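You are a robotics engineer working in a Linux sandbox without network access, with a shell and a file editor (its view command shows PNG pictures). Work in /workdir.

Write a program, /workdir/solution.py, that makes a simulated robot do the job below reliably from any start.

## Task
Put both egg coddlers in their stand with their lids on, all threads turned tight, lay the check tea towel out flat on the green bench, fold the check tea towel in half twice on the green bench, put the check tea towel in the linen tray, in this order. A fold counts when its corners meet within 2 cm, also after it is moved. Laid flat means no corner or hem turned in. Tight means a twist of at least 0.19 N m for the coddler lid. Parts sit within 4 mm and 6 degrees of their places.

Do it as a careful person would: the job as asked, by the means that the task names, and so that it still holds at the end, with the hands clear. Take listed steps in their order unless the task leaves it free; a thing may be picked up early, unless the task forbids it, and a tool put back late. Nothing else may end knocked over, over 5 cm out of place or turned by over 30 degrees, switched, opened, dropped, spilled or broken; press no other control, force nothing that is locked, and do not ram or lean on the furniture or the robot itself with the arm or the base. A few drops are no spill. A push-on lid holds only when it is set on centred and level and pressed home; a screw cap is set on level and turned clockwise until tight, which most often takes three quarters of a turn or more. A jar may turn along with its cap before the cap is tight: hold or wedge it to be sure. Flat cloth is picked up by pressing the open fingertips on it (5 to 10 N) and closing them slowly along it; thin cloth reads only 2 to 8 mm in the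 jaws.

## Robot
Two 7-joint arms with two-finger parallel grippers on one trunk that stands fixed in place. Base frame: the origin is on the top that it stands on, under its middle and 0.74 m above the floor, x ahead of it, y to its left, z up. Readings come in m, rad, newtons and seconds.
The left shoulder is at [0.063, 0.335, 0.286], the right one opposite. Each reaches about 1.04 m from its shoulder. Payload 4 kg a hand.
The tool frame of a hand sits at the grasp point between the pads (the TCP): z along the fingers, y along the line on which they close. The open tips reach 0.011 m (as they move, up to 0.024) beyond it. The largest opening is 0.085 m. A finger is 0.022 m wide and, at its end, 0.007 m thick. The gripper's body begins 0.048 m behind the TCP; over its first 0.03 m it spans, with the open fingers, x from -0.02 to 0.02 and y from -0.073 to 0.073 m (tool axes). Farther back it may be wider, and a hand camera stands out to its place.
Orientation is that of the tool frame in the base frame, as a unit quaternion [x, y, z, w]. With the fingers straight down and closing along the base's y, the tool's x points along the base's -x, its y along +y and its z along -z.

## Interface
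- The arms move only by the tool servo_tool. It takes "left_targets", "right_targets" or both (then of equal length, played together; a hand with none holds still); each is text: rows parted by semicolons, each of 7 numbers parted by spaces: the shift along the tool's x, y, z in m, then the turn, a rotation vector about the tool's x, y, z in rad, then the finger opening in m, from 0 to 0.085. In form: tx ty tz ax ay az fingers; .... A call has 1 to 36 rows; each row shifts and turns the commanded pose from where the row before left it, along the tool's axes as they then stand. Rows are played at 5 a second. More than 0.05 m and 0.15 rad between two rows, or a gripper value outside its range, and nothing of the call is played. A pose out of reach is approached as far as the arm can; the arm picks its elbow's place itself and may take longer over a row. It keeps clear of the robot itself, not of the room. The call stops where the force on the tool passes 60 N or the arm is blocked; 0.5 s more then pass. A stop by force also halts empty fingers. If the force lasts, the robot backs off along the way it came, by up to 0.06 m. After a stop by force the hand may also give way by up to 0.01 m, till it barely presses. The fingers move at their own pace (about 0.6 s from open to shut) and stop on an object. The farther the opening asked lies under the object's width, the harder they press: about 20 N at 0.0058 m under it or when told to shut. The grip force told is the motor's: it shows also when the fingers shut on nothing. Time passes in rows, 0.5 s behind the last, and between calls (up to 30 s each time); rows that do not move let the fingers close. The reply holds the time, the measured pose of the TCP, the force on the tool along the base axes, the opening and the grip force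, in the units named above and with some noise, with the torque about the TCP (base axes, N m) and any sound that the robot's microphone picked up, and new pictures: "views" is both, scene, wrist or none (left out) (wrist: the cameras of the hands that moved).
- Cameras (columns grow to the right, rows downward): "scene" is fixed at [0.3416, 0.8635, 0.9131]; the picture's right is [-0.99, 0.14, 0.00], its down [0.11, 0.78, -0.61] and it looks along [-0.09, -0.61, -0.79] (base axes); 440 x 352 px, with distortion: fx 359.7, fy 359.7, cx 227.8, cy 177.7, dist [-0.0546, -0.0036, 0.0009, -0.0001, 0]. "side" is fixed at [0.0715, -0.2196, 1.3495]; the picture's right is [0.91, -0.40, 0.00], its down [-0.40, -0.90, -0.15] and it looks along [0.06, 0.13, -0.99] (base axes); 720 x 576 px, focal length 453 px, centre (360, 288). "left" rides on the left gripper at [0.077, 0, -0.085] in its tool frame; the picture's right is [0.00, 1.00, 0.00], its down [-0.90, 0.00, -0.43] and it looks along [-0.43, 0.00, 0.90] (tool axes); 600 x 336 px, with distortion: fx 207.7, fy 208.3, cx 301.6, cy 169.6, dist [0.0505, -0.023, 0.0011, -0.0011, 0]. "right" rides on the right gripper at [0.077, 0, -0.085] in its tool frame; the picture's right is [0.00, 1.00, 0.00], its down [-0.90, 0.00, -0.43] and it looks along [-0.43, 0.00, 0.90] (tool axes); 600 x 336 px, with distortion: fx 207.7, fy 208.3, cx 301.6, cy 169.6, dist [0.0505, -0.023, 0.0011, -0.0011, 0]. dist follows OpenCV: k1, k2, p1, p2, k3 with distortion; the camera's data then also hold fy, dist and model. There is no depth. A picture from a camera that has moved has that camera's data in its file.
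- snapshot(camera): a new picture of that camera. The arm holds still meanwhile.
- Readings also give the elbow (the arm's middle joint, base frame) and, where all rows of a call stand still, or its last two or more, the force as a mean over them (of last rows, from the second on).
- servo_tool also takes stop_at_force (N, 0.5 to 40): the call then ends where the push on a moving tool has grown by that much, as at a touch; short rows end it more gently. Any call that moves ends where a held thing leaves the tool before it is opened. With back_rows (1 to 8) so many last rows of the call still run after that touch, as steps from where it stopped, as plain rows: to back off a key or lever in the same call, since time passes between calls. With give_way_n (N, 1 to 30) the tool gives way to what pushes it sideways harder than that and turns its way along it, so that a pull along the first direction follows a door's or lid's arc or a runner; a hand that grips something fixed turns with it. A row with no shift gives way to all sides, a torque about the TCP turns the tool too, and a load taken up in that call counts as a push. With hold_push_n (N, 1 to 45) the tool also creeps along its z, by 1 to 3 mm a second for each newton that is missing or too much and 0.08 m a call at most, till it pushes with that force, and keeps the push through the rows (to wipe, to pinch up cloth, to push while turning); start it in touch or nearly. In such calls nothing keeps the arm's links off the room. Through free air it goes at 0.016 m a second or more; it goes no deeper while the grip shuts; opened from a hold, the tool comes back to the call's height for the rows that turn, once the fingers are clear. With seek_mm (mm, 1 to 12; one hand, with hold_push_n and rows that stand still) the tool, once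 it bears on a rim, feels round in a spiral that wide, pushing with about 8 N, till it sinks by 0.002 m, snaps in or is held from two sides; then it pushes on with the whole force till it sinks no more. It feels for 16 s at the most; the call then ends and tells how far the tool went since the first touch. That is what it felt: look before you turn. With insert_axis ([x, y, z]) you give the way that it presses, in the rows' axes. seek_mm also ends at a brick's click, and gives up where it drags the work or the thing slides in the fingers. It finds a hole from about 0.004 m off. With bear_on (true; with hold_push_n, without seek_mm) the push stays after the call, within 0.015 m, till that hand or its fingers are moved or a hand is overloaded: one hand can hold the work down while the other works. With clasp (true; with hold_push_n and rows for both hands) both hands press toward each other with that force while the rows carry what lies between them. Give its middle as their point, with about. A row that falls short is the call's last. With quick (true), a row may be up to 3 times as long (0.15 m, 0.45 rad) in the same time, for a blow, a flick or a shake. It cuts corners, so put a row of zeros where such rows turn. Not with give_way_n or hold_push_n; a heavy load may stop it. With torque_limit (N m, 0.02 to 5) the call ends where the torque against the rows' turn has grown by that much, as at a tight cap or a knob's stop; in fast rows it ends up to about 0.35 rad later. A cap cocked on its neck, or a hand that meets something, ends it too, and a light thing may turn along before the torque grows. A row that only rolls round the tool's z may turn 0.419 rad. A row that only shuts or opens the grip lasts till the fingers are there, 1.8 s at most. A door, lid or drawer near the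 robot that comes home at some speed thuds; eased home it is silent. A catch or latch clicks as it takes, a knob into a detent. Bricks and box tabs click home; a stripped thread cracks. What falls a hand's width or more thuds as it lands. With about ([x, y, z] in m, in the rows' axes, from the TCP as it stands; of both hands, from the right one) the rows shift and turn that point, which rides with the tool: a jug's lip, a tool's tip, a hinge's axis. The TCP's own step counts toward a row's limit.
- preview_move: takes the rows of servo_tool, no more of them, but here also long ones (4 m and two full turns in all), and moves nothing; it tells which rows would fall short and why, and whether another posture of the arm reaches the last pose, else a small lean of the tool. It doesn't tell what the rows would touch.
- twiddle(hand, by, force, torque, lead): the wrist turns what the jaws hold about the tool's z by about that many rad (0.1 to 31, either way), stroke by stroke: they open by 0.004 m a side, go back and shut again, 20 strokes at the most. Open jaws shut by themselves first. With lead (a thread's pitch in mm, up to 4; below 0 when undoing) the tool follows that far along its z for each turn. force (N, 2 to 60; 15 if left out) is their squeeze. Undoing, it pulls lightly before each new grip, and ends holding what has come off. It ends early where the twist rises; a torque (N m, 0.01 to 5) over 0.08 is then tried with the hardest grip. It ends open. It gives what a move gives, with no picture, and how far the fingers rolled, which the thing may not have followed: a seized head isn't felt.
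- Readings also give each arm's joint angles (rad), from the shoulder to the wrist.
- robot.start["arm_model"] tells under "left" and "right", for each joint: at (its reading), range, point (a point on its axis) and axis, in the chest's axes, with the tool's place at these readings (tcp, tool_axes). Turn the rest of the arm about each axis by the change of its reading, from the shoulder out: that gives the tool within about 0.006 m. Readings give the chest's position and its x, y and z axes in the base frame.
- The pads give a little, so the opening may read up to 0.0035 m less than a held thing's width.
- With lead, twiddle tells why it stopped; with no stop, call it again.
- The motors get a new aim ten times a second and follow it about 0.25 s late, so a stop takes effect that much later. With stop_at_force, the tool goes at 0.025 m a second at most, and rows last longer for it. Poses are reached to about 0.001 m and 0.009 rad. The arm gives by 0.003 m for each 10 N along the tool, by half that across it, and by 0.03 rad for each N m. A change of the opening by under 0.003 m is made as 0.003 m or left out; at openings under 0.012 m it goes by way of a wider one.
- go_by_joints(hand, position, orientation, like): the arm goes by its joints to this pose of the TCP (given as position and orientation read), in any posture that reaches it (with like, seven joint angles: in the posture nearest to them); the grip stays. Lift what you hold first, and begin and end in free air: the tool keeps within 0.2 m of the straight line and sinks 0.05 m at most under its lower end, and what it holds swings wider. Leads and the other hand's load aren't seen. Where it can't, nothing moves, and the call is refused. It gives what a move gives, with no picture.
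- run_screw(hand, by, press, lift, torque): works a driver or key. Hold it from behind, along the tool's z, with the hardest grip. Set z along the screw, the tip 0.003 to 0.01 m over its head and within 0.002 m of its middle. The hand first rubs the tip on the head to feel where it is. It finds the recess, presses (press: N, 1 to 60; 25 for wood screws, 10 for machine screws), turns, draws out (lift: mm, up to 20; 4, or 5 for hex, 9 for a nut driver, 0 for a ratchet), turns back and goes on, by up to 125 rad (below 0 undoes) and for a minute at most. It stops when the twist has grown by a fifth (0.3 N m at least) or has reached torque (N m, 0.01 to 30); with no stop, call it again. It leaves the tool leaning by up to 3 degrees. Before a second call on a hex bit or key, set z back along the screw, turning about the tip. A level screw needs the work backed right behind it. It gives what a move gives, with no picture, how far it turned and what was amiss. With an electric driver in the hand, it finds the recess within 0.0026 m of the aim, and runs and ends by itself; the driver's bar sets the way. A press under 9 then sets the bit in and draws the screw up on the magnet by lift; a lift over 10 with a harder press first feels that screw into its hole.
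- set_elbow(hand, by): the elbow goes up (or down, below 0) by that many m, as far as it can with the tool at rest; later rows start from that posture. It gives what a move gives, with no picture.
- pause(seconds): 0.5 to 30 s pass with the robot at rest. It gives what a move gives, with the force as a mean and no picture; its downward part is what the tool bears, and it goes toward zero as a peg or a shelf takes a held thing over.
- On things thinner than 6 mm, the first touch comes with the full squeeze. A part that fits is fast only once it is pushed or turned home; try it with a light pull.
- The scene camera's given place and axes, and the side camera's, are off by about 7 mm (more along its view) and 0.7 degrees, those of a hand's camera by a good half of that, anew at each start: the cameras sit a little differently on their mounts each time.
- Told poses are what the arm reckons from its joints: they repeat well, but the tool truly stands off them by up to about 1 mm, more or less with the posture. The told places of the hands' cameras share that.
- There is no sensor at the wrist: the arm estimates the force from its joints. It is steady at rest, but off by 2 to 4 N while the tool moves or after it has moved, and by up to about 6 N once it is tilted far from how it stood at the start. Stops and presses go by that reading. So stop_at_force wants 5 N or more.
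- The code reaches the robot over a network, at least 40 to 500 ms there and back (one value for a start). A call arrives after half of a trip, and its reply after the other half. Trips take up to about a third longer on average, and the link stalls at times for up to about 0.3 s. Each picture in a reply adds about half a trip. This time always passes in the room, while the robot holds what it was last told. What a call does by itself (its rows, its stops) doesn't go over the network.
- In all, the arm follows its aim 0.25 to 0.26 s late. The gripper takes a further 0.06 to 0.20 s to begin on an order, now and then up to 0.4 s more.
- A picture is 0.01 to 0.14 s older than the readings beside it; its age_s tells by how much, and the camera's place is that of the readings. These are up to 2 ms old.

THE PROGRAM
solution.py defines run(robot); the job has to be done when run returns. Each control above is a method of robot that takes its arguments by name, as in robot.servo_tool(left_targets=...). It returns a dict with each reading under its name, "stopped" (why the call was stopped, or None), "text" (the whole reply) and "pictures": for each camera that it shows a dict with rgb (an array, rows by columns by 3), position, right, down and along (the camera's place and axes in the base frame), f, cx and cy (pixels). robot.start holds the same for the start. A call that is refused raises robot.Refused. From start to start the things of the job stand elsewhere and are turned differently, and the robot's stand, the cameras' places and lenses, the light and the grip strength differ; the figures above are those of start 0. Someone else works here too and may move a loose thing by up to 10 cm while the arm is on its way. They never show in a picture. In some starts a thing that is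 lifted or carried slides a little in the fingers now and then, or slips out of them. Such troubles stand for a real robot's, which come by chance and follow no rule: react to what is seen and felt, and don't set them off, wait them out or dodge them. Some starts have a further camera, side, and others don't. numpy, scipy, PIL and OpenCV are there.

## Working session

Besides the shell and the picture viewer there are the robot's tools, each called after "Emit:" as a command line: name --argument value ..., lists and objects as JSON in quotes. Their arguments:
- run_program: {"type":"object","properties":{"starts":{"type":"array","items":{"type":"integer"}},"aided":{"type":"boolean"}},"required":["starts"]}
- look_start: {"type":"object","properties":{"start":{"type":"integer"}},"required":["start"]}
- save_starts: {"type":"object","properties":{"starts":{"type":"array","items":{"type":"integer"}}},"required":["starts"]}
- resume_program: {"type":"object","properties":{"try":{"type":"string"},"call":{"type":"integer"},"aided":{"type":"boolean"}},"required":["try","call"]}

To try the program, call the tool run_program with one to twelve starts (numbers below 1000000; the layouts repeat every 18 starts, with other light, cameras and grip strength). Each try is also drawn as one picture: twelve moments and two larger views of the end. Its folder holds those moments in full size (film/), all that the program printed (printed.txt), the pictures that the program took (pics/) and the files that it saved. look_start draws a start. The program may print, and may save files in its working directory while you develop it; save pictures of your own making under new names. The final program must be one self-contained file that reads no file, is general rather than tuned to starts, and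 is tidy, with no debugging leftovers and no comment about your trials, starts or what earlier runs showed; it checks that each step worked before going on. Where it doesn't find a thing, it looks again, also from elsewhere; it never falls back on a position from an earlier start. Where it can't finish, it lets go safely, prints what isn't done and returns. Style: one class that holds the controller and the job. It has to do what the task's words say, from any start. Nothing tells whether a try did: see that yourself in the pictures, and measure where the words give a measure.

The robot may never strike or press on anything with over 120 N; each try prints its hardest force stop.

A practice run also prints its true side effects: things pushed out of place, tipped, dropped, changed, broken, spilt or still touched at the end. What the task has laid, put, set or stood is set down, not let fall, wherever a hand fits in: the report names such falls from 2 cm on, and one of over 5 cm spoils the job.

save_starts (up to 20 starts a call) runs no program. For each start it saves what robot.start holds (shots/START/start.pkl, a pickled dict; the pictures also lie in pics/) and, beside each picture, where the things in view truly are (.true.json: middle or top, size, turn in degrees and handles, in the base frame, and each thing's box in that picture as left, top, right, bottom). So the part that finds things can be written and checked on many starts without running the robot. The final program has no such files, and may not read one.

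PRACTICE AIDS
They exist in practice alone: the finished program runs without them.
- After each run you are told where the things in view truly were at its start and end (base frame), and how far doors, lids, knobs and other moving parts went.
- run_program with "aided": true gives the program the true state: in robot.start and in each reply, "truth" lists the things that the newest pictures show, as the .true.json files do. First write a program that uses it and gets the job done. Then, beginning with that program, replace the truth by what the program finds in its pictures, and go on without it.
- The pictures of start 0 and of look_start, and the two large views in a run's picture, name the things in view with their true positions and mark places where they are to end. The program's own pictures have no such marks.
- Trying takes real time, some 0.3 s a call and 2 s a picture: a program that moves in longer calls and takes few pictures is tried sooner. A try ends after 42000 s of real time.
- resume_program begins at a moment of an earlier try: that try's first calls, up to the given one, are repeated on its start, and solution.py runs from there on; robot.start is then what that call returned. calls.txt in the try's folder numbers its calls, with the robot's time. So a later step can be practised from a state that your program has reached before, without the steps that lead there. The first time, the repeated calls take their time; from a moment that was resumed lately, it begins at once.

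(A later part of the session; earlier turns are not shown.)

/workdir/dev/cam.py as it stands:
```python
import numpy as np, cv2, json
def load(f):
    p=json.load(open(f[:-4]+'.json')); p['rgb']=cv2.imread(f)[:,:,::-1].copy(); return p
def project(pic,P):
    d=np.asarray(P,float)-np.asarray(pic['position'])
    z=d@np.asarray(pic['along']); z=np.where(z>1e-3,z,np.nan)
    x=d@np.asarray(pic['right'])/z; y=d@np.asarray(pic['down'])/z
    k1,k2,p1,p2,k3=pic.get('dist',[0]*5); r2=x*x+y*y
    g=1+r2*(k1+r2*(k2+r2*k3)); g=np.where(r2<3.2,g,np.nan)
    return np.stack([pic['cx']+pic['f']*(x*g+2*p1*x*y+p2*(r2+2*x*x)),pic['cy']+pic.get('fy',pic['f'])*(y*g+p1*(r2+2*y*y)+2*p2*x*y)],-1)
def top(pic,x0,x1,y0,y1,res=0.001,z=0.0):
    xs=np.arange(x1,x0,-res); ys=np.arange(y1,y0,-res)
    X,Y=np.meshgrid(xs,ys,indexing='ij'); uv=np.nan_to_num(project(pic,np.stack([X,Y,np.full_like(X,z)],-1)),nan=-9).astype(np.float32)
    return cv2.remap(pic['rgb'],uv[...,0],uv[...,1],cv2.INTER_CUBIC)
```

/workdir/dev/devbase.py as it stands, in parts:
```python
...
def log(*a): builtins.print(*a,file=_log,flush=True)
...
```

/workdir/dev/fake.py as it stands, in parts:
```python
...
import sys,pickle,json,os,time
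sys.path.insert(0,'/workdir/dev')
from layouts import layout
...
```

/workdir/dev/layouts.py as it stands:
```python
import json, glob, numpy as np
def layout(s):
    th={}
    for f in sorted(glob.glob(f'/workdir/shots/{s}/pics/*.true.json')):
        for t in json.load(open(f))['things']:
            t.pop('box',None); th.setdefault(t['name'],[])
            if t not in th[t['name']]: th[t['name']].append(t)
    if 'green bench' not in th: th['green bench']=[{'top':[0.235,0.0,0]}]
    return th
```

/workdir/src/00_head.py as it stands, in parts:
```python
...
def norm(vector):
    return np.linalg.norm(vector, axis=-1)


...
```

Emit:
run_program --starts '[18,20,21,22,23,24,26,28,31,32,34,35]' --aided true

```text
start 18: the program ran to its end; ended at 83 s after 49 calls; force stops 0; side effects: none; picture: runs/009_start18/film.png
truly, at the start (base frame, m): coddler stand middle [0.172, 0.228, 0.01], turned -160.0 degrees; egg coddler middle [0.439, 0.31, 0.029], turned 176.0 degrees; egg coddler middle [0.455, 0.396, 0.029], turned 30.0 degrees; coddler lid middle [0.254, 0.41, 0.018], turned -158.0 degrees; coddler lid middle [0.309, 0.297, 0.018], turned 40.0 degrees; check tea towel middle [0.302, -0.044, 0.018], its own corners [[0.331, 0.069, 0.003], [0.247, 0.047, 0.001], [0.262, 0.001, 0.034], [0.377, -0.112, 0.001]], 24% lying open; green bench top [0.235, -0.05, 0.0], turned 90.0 degrees; dry tray top [0.339, -0.406, 0.006], turned 116.0 degrees
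truly, at the end (base frame, m): coddler stand middle [0.172, 0.228, 0.01], turned -160.0 degrees; egg coddler middle [0.439, 0.31, 0.029], turned 176.0 degrees; egg coddler middle [0.455, 0.396, 0.029], turned 30.0 degrees; coddler lid middle [0.254, 0.41, 0.018], turned -158.0 degrees; coddler lid middle [0.309, 0.297, 0.018], turned 40.0 degrees; check tea towel middle [0.302, -0.044, 0.018], its own corners [[0.331, 0.069, 0.003], [0.247, 0.047, 0.001], [0.262, 0.001, 0.034], [0.377, -0.112, 0.001]], 24% lying open; green bench top [0.235, -0.05, 0.0], turned 90.0 degrees; dry tray top [0.339, -0.406, 0.006], turned 116.0 degrees; linen tray middle [0.339, -0.406, 0.015], turned 116.0 degrees

start 20: the program ran to its end; ended at 87 s after 49 calls; force stops 0; side effects: none; picture: runs/009_start20/film.png
truly, at the start (base frame, m): coddler stand middle [0.307, 0.481, 0.01], turned -20.0 degrees; egg coddler middle [0.391, 0.266, 0.029], turned -140.0 degrees; egg coddler middle [0.18, 0.189, 0.029], turned 110.0 degrees; coddler lid middle [0.157, 0.433, 0.018], turned 180.0 degrees; coddler lid middle [0.469, 0.365, 0.018], turned -25.0 degrees; check tea towel middle [0.323, 0.003, 0.02], its own corners [[0.321, 0.119, 0.005], [0.256, 0.06, 0.001], [0.232, -0.005, 0.001], [0.424, -0.074, 0.001]], 23% lying open; green bench top [0.185, 0.0, 0.0], turned 90.0 degrees; dry tray top [0.289, -0.333, 0.006], turned 91.0 degrees; linen tray middle [0.289, -0.333, 0.015], turned 91.0 degrees
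truly, at the end (base frame, m): coddler stand middle [0.307, 0.481, 0.01], turned -20.0 degrees; egg coddler middle [0.391, 0.266, 0.029], turned -140.0 degrees; egg coddler middle [0.18, 0.189, 0.029], turned 110.0 degrees; coddler lid middle [0.157, 0.433, 0.018], turned 180.0 degrees; coddler lid middle [0.469, 0.365, 0.018], turned -25.0 degrees; check tea towel middle [0.323, 0.003, 0.02], its own corners [[0.321, 0.119, 0.005], [0.256, 0.06, 0.001], [0.232, -0.005, 0.001], [0.424, -0.074, 0.001]], 23% lying open; green bench top [0.185, 0.0, 0.0], turned 90.0 degrees; dry tray top [0.289, -0.333, 0.006], turned 91.0 degrees; linen tray middle [0.289, -0.333, 0.015], turned 91.0 degrees

start 21: the program ran to its end; ended at 87 s after 50 calls; force stops 0; side effects: none; picture: runs/009_start21/film.png
truly, at the start (base frame, m): coddler stand middle [0.233, 0.194, 0.01], turned -174.0 degrees; egg coddler middle [0.306, 0.331, 0.029], turned 108.0 degrees; egg coddler middle [0.43, 0.091, 0.029], turned -15.0 degrees; coddler lid middle [0.303, 0.452, 0.018], turned -150.0 degrees; coddler lid middle [0.397, 0.296, 0.018], turned 34.0 degrees; check tea towel middle [0.267, -0.042, 0.018], its own corners [[0.324, 0.052, 0.013], [0.251, 0.08, 0.001], [0.256, 0.006, 0.039], [0.321, -0.195, 0.001]], 26% lying open; green bench top [0.185, -0.05, 0.0], turned 90.0 degrees; dry tray top [0.335, -0.372, 0.006], turned 68.0 degrees; linen tray middle [0.335, -0.372, 0.015], turned 68.0 degrees
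truly, at the end (base frame, m): coddler stand middle [0.233, 0.194, 0.01], turned -174.0 degrees; egg coddler middle [0.306, 0.331, 0.029], turned 108.0 degrees; egg coddler middle [0.43, 0.091, 0.029], turned -15.0 degrees; coddler lid middle [0.303, 0.452, 0.018], turned -150.0 degrees; coddler lid middle [0.397, 0.296, 0.018], turned 34.0 degrees; check tea towel middle [0.267, -0.042, 0.018], its own corners [[0.324, 0.052, 0.013], [0.251, 0.08, 0.001], [0.256, 0.006, 0.039], [0.321, -0.195, 0.001]], 26% lying open; green bench top [0.185, -0.05, 0.0], turned 90.0 degrees; dry tray top [0.335, -0.372, 0.006], turned 68.0 degrees; linen tray middle [0.335, -0.372, 0.015], turned 68.0 degrees

start 22: the program ran to its end; ended at 101 s after 49 calls; force stops 0; side effects: none; picture: runs/009_start22/film.png
truly, at the start (base frame, m): coddler stand middle [0.195, 0.207, 0.01], turned -172.0 degrees; egg coddler middle [0.18, 0.351, 0.029], turned 177.0 degrees; egg coddler middle [0.37, 0.184, 0.029], turned -168.0 degrees; coddler lid middle [0.342, 0.434, 0.018], turned -128.0 degrees; coddler lid middle [0.432, 0.357, 0.018], turned -94.0 degrees; check tea towel middle [0.278, -0.114, 0.018], its own corners [[0.336, -0.007, 0.002], [0.25, 0.0, 0.001], [0.272, -0.075, 0.041], [0.369, -0.23, 0.001]], 26% lying open; green bench top [0.185, -0.05, 0.0], turned 90.0 degrees; dry tray top [0.335, -0.413, 0.006], turned 78.0 degrees
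truly, at the end (base frame, m): coddler stand middle [0.195, 0.207, 0.01], turned -172.0 degrees; egg coddler middle [0.18, 0.351, 0.029], turned 177.0 degrees; egg coddler middle [0.37, 0.184, 0.029], turned -168.0 degrees; coddler lid middle [0.342, 0.434, 0.018], turned -128.0 degrees; coddler lid middle [0.432, 0.357, 0.018], turned -94.0 degrees; check tea towel middle [0.278, -0.114, 0.018], its own corners [[0.336, -0.007, 0.002], [0.25, 0.0, 0.001], [0.272, -0.075, 0.041], [0.369, -0.23, 0.001]], 26% lying open; green bench top [0.185, -0.05, 0.0], turned 90.0 degrees; dry tray top [0.335, -0.413, 0.006], turned 78.0 degrees; linen tray middle [0.335, -0.413, 0.015], turned 78.0 degrees

start 23: the program ran to its end; ended at 84 s after 49 calls; force stops 0; side effects: none; picture: runs/009_start23/film.png
truly, at the start (base frame, m): coddler stand middle [0.173, 0.091, 0.01], turned -104.0 degrees; egg coddler middle [0.389, 0.238, 0.029], turned 61.0 degrees; egg coddler middle [0.228, 0.263, 0.029], turned 68.0 degrees; coddler lid middle [0.454, 0.36, 0.018], turned 57.0 degrees; coddler lid middle [0.311, 0.5, 0.018], turned -93.0 degrees; check tea towel middle [0.309, -0.007, 0.02], its own corners [[0.371, 0.093, 0.003], [0.292, 0.107, 0.001], [0.278, 0.037, 0.049], [0.388, -0.133, 0.001]], 26% lying open; green bench top [0.235, 0.0, 0.0], turned 90.0 degrees; dry tray top [0.399, -0.305, 0.006], turned 78.0 degrees; linen tray middle [0.399, -0.305, 0.015], turned 78.0 degrees
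truly, at the end (base frame, m): coddler stand middle [0.173, 0.091, 0.01], turned -104.0 degrees; egg coddler middle [0.389, 0.238, 0.029], turned 61.0 degrees; egg coddler middle [0.228, 0.263, 0.029], turned 68.0 degrees; coddler lid middle [0.454, 0.36, 0.018], turned 57.0 degrees; coddler lid middle [0.311, 0.5, 0.018], turned -93.0 degrees; check tea towel middle [0.309, -0.007, 0.02], its own corners [[0.371, 0.093, 0.003], [0.292, 0.107, 0.001], [0.278, 0.037, 0.049], [0.388, -0.133, 0.001]], 26% lying open; green bench top [0.235, 0.0, 0.0], turned 90.0 degrees; dry tray top [0.399, -0.305, 0.006], turned 78.0 degrees; linen tray middle [0.399, -0.305, 0.015], turned 78.0 degrees

start 24: the program ran to its end; ended at 85 s after 49 calls; force stops 0; side effects: none; picture: runs/009_start24/film.png
truly, at the start (base frame, m): coddler stand middle [0.388, 0.156, 0.01], turned -58.0 degrees; egg coddler middle [0.222, 0.311, 0.029], turned -88.0 degrees; egg coddler middle [0.329, 0.336, 0.029], turned 21.0 degrees; coddler lid middle [0.442, 0.28, 0.018], turned -55.0 degrees; coddler lid middle [0.448, 0.433, 0.018], turned -32.0 degrees; check tea towel middle [0.382, -0.102, 0.018], its own corners [[0.45, -0.004, 0.01], [0.367, 0.015, 0.001], [0.339, -0.024, 0.001], [0.396, -0.266, 0.001]], 27% lying open; green bench top [0.235, -0.05, 0.0], turned 90.0 degrees; dry tray top [0.391, -0.386, 0.006], turned 62.0 degrees
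truly, at the end (base frame, m): coddler stand middle [0.388, 0.156, 0.01], turned -58.0 degrees; egg coddler middle [0.222, 0.311, 0.029], turned -88.0 degrees; egg coddler middle [0.329, 0.336, 0.029], turned 21.0 degrees; coddler lid middle [0.442, 0.28, 0.018], turned -55.0 degrees; coddler lid middle [0.448, 0.433, 0.018], turned -32.0 degrees; check tea towel middle [0.382, -0.102, 0.018], its own corners [[0.45, -0.004, 0.01], [0.367, 0.015, 0.001], [0.339, -0.024, 0.001], [0.396, -0.266, 0.001]], 27% lying open; green bench top [0.235, -0.05, 0.0], turned 90.0 degrees; dry tray top [0.391, -0.386, 0.006], turned 62.0 degrees; linen tray middle [0.391, -0.386, 0.015], turned 62.0 degrees

start 26: the program ran to its end; ended at 86 s after 49 calls; force stops 0; side effects: none; picture: runs/009_start26/film.png
truly, at the start (base frame, m): coddler stand middle [0.251, 0.275, 0.01], turned -127.0 degrees; egg coddler middle [0.326, 0.482, 0.029], turned 47.0 degrees; egg coddler middle [0.178, 0.399, 0.029], turned -104.0 degrees; coddler lid middle [0.496, 0.233, 0.018], turned -57.0 degrees; coddler lid middle [0.399, 0.378, 0.018], turned 52.0 degrees; check tea towel middle [0.371, 0.056, 0.017], its own corners [[0.386, 0.178, 0.003], [0.307, 0.142, 0.001], [0.237, 0.003, 0.003], [0.506, -0.045, 0.001]], 31% lying open; green bench top [0.235, 0.05, 0.0], turned 90.0 degrees; dry tray top [0.313, -0.266, 0.006], turned 75.0 degrees; linen tray middle [0.313, -0.266, 0.015], turned 75.0 degrees
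truly, at the end (base frame, m): coddler stand middle [0.251, 0.275, 0.01], turned -127.0 degrees; egg coddler middle [0.326, 0.482, 0.029], turned 47.0 degrees; egg coddler middle [0.178, 0.399, 0.029], turned -104.0 degrees; coddler lid middle [0.496, 0.233, 0.018], turned -57.0 degrees; coddler lid middle [0.399, 0.378, 0.018], turned 52.0 degrees; check tea towel middle [0.371, 0.056, 0.017], its own corners [[0.386, 0.178, 0.003], [0.307, 0.142, 0.001], [0.237, 0.003, 0.003], [0.506, -0.045, 0.001]], 31% lying open; green bench top [0.235, 0.05, 0.0], turned 90.0 degrees; dry tray top [0.313, -0.266, 0.006], turned 75.0 degrees; linen tray middle [0.313, -0.266, 0.015], turned 75.0 degrees

start 28: the program ran to its end; ended at 89 s after 49 calls; force stops 0; side effects: none; picture: runs/009_start28/film.png
truly, at the start (base frame, m): coddler stand middle [0.149, 0.109, 0.01], turned -48.0 degrees; egg coddler middle [0.376, 0.311, 0.029], turned 159.0 degrees; egg coddler middle [0.23, 0.337, 0.029], turned -177.0 degrees; coddler lid middle [0.349, 0.192, 0.018], turned -161.0 degrees; coddler lid middle [0.398, 0.428, 0.018], turned 79.0 degrees; check tea towel middle [0.309, -0.013, 0.017], its own corners [[0.391, 0.074, 0.005], [0.307, 0.096, 0.001], [0.277, 0.044, 0.022], [0.369, -0.128, 0.001]], 27% lying open; green bench top [0.235, -0.05, 0.0], turned 90.0 degrees; dry tray top [0.301, -0.405, 0.006], turned 110.0 degrees
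truly, at the end (base frame, m): coddler stand middle [0.149, 0.109, 0.01], turned -48.0 degrees; egg coddler middle [0.376, 0.311, 0.029], turned 159.0 degrees; egg coddler middle [0.23, 0.337, 0.029], turned -177.0 degrees; coddler lid middle [0.349, 0.192, 0.018], turned -161.0 degrees; coddler lid middle [0.398, 0.428, 0.018], turned 79.0 degrees; check tea towel middle [0.309, -0.013, 0.017], its own corners [[0.391, 0.074, 0.005], [0.307, 0.096, 0.001], [0.277, 0.044, 0.022], [0.369, -0.128, 0.001]], 27% lying open; green bench top [0.235, -0.05, 0.0], turned 90.0 degrees; dry tray top [0.301, -0.405, 0.006], turned 110.0 degrees; linen tray middle [0.301, -0.405, 0.015], turned 110.0 degrees

start 31: the program ran to its end; ended at 89 s after 49 calls; force stops 0; side effects: none; picture: runs/009_start31/film.png
truly, at the start (base frame, m): coddler stand middle [0.338, 0.19, 0.01], turned 159.0 degrees; egg coddler middle [0.204, 0.492, 0.029], turned 26.0 degrees; egg coddler middle [0.203, 0.406, 0.029], turned 88.0 degrees; coddler lid middle [0.386, 0.402, 0.018], turned -138.0 degrees; coddler lid middle [0.176, 0.218, 0.018], turned -93.0 degrees; check tea towel middle [0.339, -0.028, 0.019], its own corners [[0.393, 0.067, 0.006], [0.308, 0.068, 0.001], [0.338, -0.05, 0.066], [0.446, -0.109, 0.004]], 25% lying open; green bench top [0.235, 0.0, 0.0], turned 90.0 degrees; dry tray top [0.347, -0.326, 0.006], turned 75.0 degrees
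truly, at the end (base frame, m): coddler stand middle [0.338, 0.19, 0.01], turned 159.0 degrees; egg coddler middle [0.204, 0.492, 0.029], turned 26.0 degrees; egg coddler middle [0.203, 0.406, 0.029], turned 88.0 degrees; coddler lid middle [0.386, 0.402, 0.018], turned -138.0 degrees; coddler lid middle [0.176, 0.218, 0.018], turned -93.0 degrees; check tea towel middle [0.339, -0.028, 0.019], its own corners [[0.393, 0.067, 0.006], [0.308, 0.068, 0.001], [0.338, -0.05, 0.066], [0.446, -0.109, 0.004]], 25% lying open; green bench top [0.235, 0.0, 0.0], turned 90.0 degrees; dry tray top [0.347, -0.326, 0.006], turned 75.0 degrees; linen tray middle [0.347, -0.326, 0.015], turned 75.0 degrees

start 32: the program ran to its end; ended at 88 s after 49 calls; force stops 0; side effects: none; picture: runs/009_start32/film.png
truly, at the start (base frame, m): coddler stand middle [0.335, 0.437, 0.01], turned 76.0 degrees; egg coddler middle [0.257, 0.552, 0.029], turned 33.0 degrees; egg coddler middle [-0.009, 0.559, 0.029], turned -120.0 degrees; coddler lid middle [0.352, 0.695, 0.018], turned 175.0 degrees; coddler lid middle [0.083, 0.68, 0.018], turned 138.0 degrees; check tea towel middle [0.232, 0.213, 0.021], its own corners [[0.304, 0.303, 0.003], [0.213, 0.316, 0.001], [0.193, 0.248, 0.053], [0.327, 0.124, 0.002]], 25% lying open; green bench top [0.135, 0.2, 0.0], turned 90.0 degrees; dry tray top [0.244, -0.099, 0.006], turned 83.0 degrees; linen tray middle [0.244, -0.099, 0.015], turned 83.0 degrees
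truly, at the end (base frame, m): coddler stand middle [0.335, 0.437, 0.01], turned 76.0 degrees; egg coddler middle [0.257, 0.552, 0.029], turned 33.0 degrees; egg coddler middle [-0.009, 0.559, 0.029], turned -120.0 degrees; coddler lid middle [0.352, 0.695, 0.018], turned 175.0 degrees; coddler lid middle [0.083, 0.68, 0.018], turned 138.0 degrees; check tea towel middle [0.232, 0.213, 0.021], its own corners [[0.304, 0.303, 0.003], [0.213, 0.316, 0.001], [0.193, 0.248, 0.053], [0.327, 0.124, 0.002]], 25% lying open; green bench top [0.135, 0.2, 0.0], turned 90.0 degrees; dry tray top [0.244, -0.099, 0.006], turned 83.0 degrees

start 34: the program ran to its end; ended at 91 s after 49 calls; force stops 0; side effects: none; picture: runs/009_start34/film.png
truly, at the start (base frame, m): coddler stand middle [0.036, 0.636, 0.01], turned 49.0 degrees; egg coddler middle [0.408, 0.57, 0.029], turned 75.0 degrees; egg coddler middle [0.185, 0.419, 0.029], turned -87.0 degrees; coddler lid middle [0.262, 0.625, 0.018], turned -167.0 degrees; coddler lid middle [0.358, 0.682, 0.018], turned 110.0 degrees; check tea towel middle [0.259, 0.111, 0.019], its own corners [[0.323, 0.209, 0.006], [0.238, 0.219, 0.001], [0.253, 0.127, 0.056], [0.334, -0.029, 0.001]], 27% lying open; green bench top [0.135, 0.2, 0.0], turned 90.0 degrees; dry tray top [0.294, -0.182, 0.006], turned 97.0 degrees; linen tray middle [0.294, -0.182, 0.015], turned 97.0 degrees
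truly, at the end (base frame, m): coddler stand middle [0.036, 0.636, 0.01], turned 49.0 degrees; egg coddler middle [0.408, 0.57, 0.029], turned 75.0 degrees; egg coddler middle [0.185, 0.419, 0.029], turned -87.0 degrees; coddler lid middle [0.262, 0.625, 0.018], turned -167.0 degrees; coddler lid middle [0.358, 0.682, 0.018], turned 110.0 degrees; check tea towel middle [0.259, 0.111, 0.019], its own corners [[0.323, 0.209, 0.006], [0.238, 0.219, 0.001], [0.253, 0.127, 0.056], [0.334, -0.029, 0.001]], 27% lying open; green bench top [0.135, 0.2, 0.0], turned 90.0 degrees; dry tray top [0.294, -0.182, 0.006], turned 97.0 degrees; linen tray middle [0.294, -0.182, 0.015], turned 97.0 degrees

start 35: the program ran to its end; ended at 87 s after 49 calls; force stops 0; side effects: none; picture: runs/009_start35/film.png
truly, at the start (base frame, m): coddler stand middle [0.174, 0.094, 0.01], turned -15.0 degrees; egg coddler middle [0.281, 0.302, 0.029], turned 160.0 degrees; egg coddler middle [0.331, 0.101, 0.029], turned -116.0 degrees; coddler lid middle [0.447, 0.333, 0.018], turned -4.0 degrees; coddler lid middle [0.426, 0.22, 0.018], turned 43.0 degrees; check tea towel middle [0.247, -0.13, 0.02], its own corners [[0.242, -0.021, 0.008], [0.184, -0.094, 0.001], [0.213, -0.094, 0.031], [0.368, -0.195, 0.001]], 23% lying open; green bench top [0.185, -0.05, 0.0], turned 90.0 degrees; dry tray top [0.299, -0.41, 0.006], turned 58.0 degrees; linen tray middle [0.299, -0.41, 0.015], turned 58.0 degrees
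truly, at the end (base frame, m): coddler stand middle [0.174, 0.094, 0.01], turned -15.0 degrees; egg coddler middle [0.281, 0.302, 0.029], turned 160.0 degrees; egg coddler middle [0.331, 0.101, 0.029], turned -116.0 degrees; coddler lid middle [0.447, 0.333, 0.018], turned -4.0 degrees; coddler lid middle [0.426, 0.22, 0.018], turned 43.0 degrees; check tea towel middle [0.247, -0.13, 0.02], its own corners [[0.242, -0.021, 0.008], [0.184, -0.094, 0.001], [0.213, -0.094, 0.031], [0.368, -0.195, 0.001]], 23% lying open; green bench top [0.185, -0.05, 0.0], turned 90.0 degrees; dry tray top [0.299, -0.41, 0.006], turned 58.0 degrees; linen tray middle [0.299, -0.41, 0.015], turned 58.0 degrees
```

```bash
cd /workdir; cut -c1-200 runs/009_start18/log.txt
```

```text
right [0.3, -0.1, 0.33, 1.5707963267948966, 0.2] pred [ 0.1918 -0.0203 -0.4036  1.8244 -0.1839  1.2278  1.0276] got [ 0.202 -0.024 -0.389  1.824 -0.187  1.225  1.035] 18.4
right [0.36, -0.02, 0.2, 0, 0.1] pred [ 0.6419  0.3773 -0.2853  1.7836  0.226   0.9442 -1.0334] got [ 0.653  0.377 -0.269  1.785  0.22   0.942 -1.03 ] 21.6
right [0.33, 0.0, 0.2, -1.5707963267948966, 0.5] pred [ 1.135   0.6883  0.1442  1.3439  0.1693  1.543  -2.6161] got [ 1.122  0.686  0.124  1.346  0.176  1.543 -2.623] 24.7
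right [0.3, -0.32, 0.33, -1.5707963267948966, 0.2] pred [ 0.6549 -0.1505  0.3119  1.936   0.2366  1.4224 -1.9626] got [ 0.658 -0.15   0.312  1.934  0.236  1.424 -1.958] 28.0
left [0.25, 0.56, 0.33, 1.5707963267948966, 0.2] pred [-0.5809 -0.1297  0.1291  1.9235  0.1789  1.2204 -0.9117] got [-0.649 -0.133  0.073  1.929  0.168  1.215 -0.899] 34.4
left [0.3, 0.32, 0.33, 1.5707963267948966, 0.2] pred [-0.3251 -0.1425 -0.5103  1.914   0.1294  1.3897 -1.776 ] got [-0.305 -0.136 -0.496  1.911  0.133  1.391 -1.784] 37.3
left [0.33, 0.0, 0.2, 1.5707963267948966, 0.5] pred [ 0.7086  0.7904 -0.6684  1.3232  0.5703  1.6881 -2.9922] got [ 0.819  0.738 -0.438  1.326  0.45   1.63  -2.885] 39.9
left [0.36, 0.02, 0.2, 0, 0.1] pred [ 0.2083  0.5387 -0.9561  1.769   0.6018  1.0728 -1.3836] got [ 0.204  0.534 -0.955  1.772  0.593  1.065 -1.372] 43.2
   elbow -> [ 0.483  0.405 -0.501  1.782  0.328  0.963 -1.126] 45.1 time_s: 45.1
left_position: [0.3598, 0.0201, 0.2002]
left_orientation: [0.999, -
left [0.3, 0.16, 0.33, -1.5707963267948966, 0.2] pred [-0.2296 -0.1067 -0.5686  1.8864 -0.2565  1.2868  1.2975] got [-0.178 -0.101 -0.531  1.881 -0.244  1.288  1.279] 48.5
left [0.4, 0.33, 0.15, 0, 0] pred [-0.3137  0.3297 -0.3892  2.0742  0.1776  0.7688 -0.1847] got [-0.288  0.323 -0.351  2.075  0.154  0.766 -0.154] 66.4
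roll 1 [-0.792  0.546 -1.105  2.061  0.632  0.913  0.237]
roll 1 [-0.892  0.749 -1.386  2.059  0.85   1.093  0.895]
roll 1 [-0.895  0.972 -1.613  2.058  1.018  1.335  1.595]
roll -1 [-0.744  0.499 -1.012  2.059  0.557  0.88   1.211]
roll -1 [-0.229  0.316 -0.284  2.075  0.129  0.763  0.759]
roll -1 [ 0.351  0.311  0.442  2.094 -0.185  0.773  0.201]
roll -1 [ 0.785  0.44   1.058  2.11  -0.508  0.871 -0.332]
roll -1 [ 0.923  0.585  1.335  2.112 -0.689  0.998 -1.018]
roll -1 [ 0.977  0.887  1.67   2.114 -0.923  1.302 -1.62 ]
roll 1 [ 0.777  0.431  1.04   2.108 -0.494  0.866 -1.243]
roll 1 [ 0.234  0.298  0.298  2.094 -0.127  0.759 -0.756]
roll 1 [-0.349  0.333 -0.433  2.073  0.197  0.77  -0.202]
```

```bash
cd /workdir
cat > dev/data.py <<'E'
import pickle,glob,sys,numpy as np,cv2
sys.path.insert(0,'/workdir/dev')
def looks(run): return [pickle.load(open(f,'rb')) for f in sorted(glob.glob(f'/workdir/runs/{run}/look*.pkl'))]
def sheet(ims,cols,path='/workdir/view/a.png',scale=1,labels=None):
    ims=[cv2.resize(np.ascontiguousarray(i if i.ndim==3 else np.dstack([i]*3)),None,fx=scale,fy=scale,interpolation=cv2.INTER_CUBIC if scale>1 else cv2.INTER_AREA) for i in ims]
    for k,i in enumerate(ims):
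        t=str(labels[k] if labels else k); cv2.putText(i,t,(4,16),0,0.5,(0,0,0),3); cv2.putText(i,t,(4,16),0,0.5,(255,255,0),1)
    H=max(i.shape[0] for i in ims); W=max(i.shape[1] for i in ims)
    ims=[cv2.copyMakeBorder(i,0,H-i.shape[0],0,W-i.shape[1],cv2.BORDER_CONSTANT) for i in ims]
    while len(ims)%cols: ims.append(np.zeros_like(ims[0]))
    cv2.imwrite(path,np.vstack([np.hstack(ims[i:i+cols]) for i in range(0,len(ims),cols)])[:,:,::-1])
E
python3 - <<'E'
import sys; sys.path.insert(0,'/workdir/dev')
from data import *
L=looks('009_start18'); sheet([l['rgb'] for l in L[:16]],4,scale=0.75)
E
```

```text
(no output)
```

View /workdir/view/a.png

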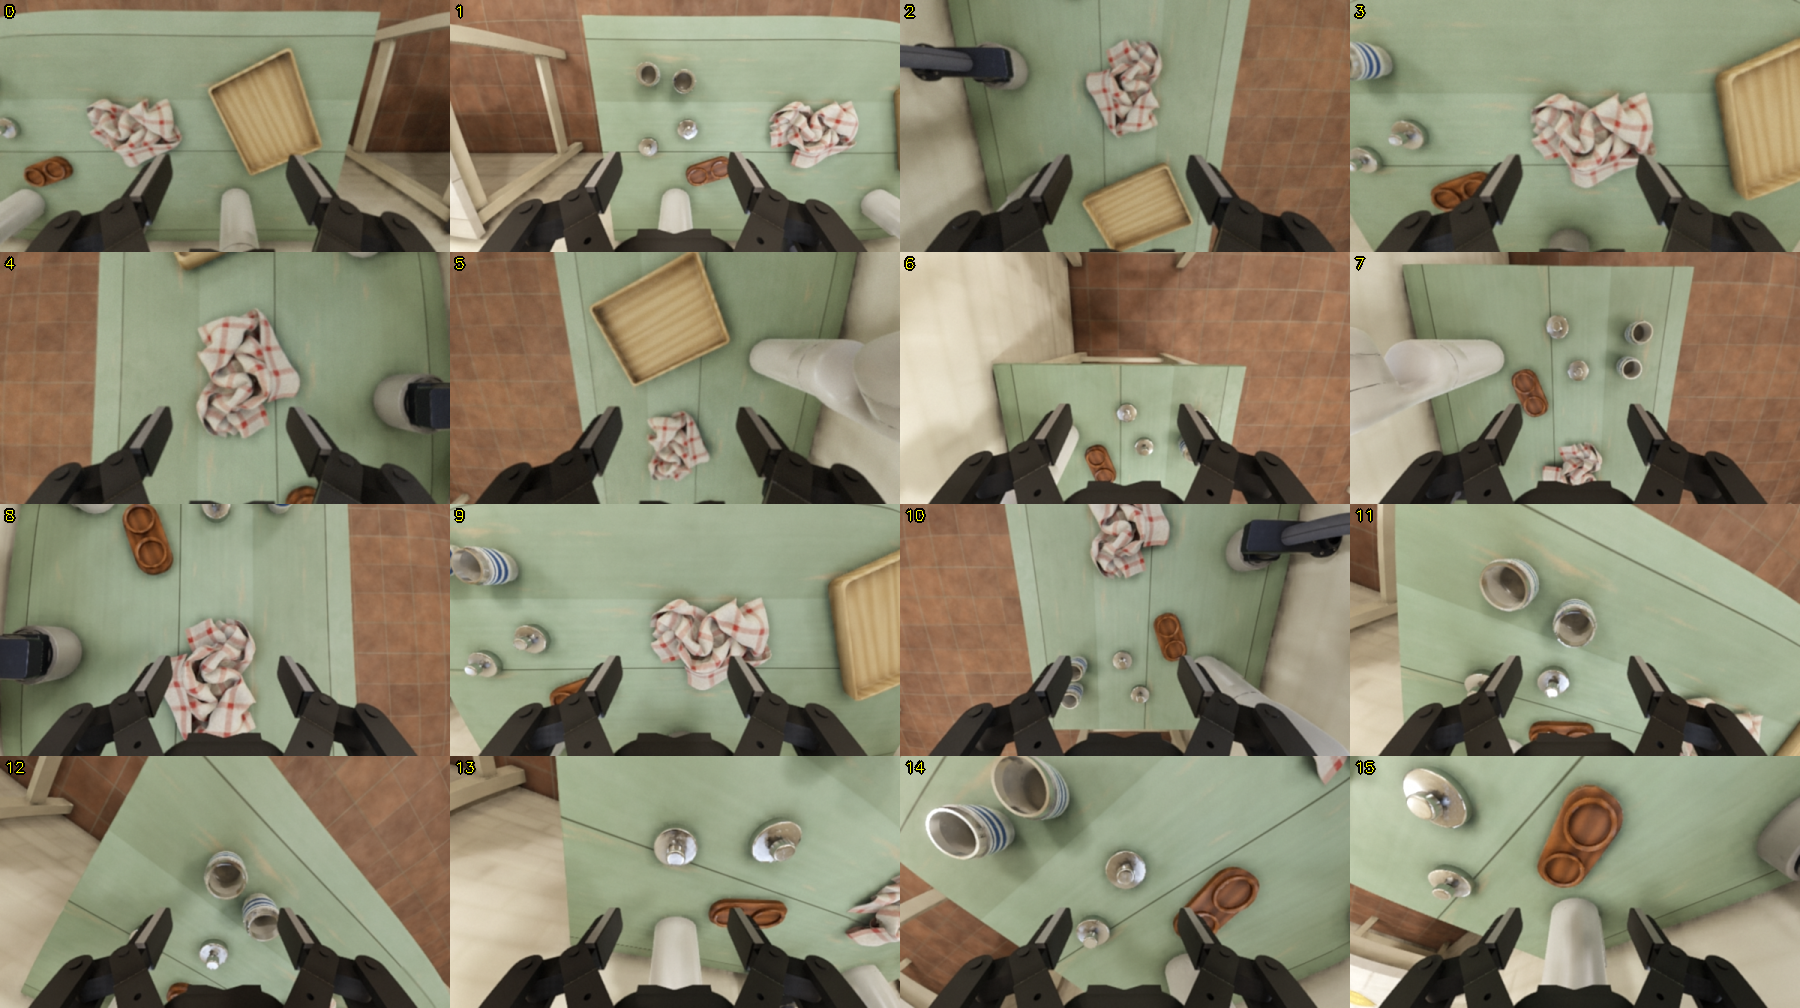

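```bash
cd /workdir && python3 - <<'E'
import sys; sys.path.insert(0,'/workdir/dev')
from data import *
from cam import project
ims=[]
for run in ('009_start18','009_start32','009_start31'):
    L=looks(run)
    for k in (11,12,13,15):
        l=L[k]; p=l['pose']; 
        t=min([t for t in l['truth'] if t['name']==l['tag']],key=lambda t:np.linalg.norm(np.array(t['centre'][:2])-p[:2]))
        u,v=np.int32(project(l,t['centre'])); r=55 if k<15 else 75
        im=cv2.getRectSubPix(l['rgb'],(2*r,2*r),(float(u),float(v))); im=cv2.resize(im,(220,220),interpolation=cv2.INTER_CUBIC)
        f=np.log(im.astype(np.float32)+8); g=f[...,1]-0.75*f[...,0]-0.25*f[...,2]
        ims+= [im,np.uint8(np.clip(128+g*600,0,255))]
sheet(ims,8)
E
```

```text
(no output)
```

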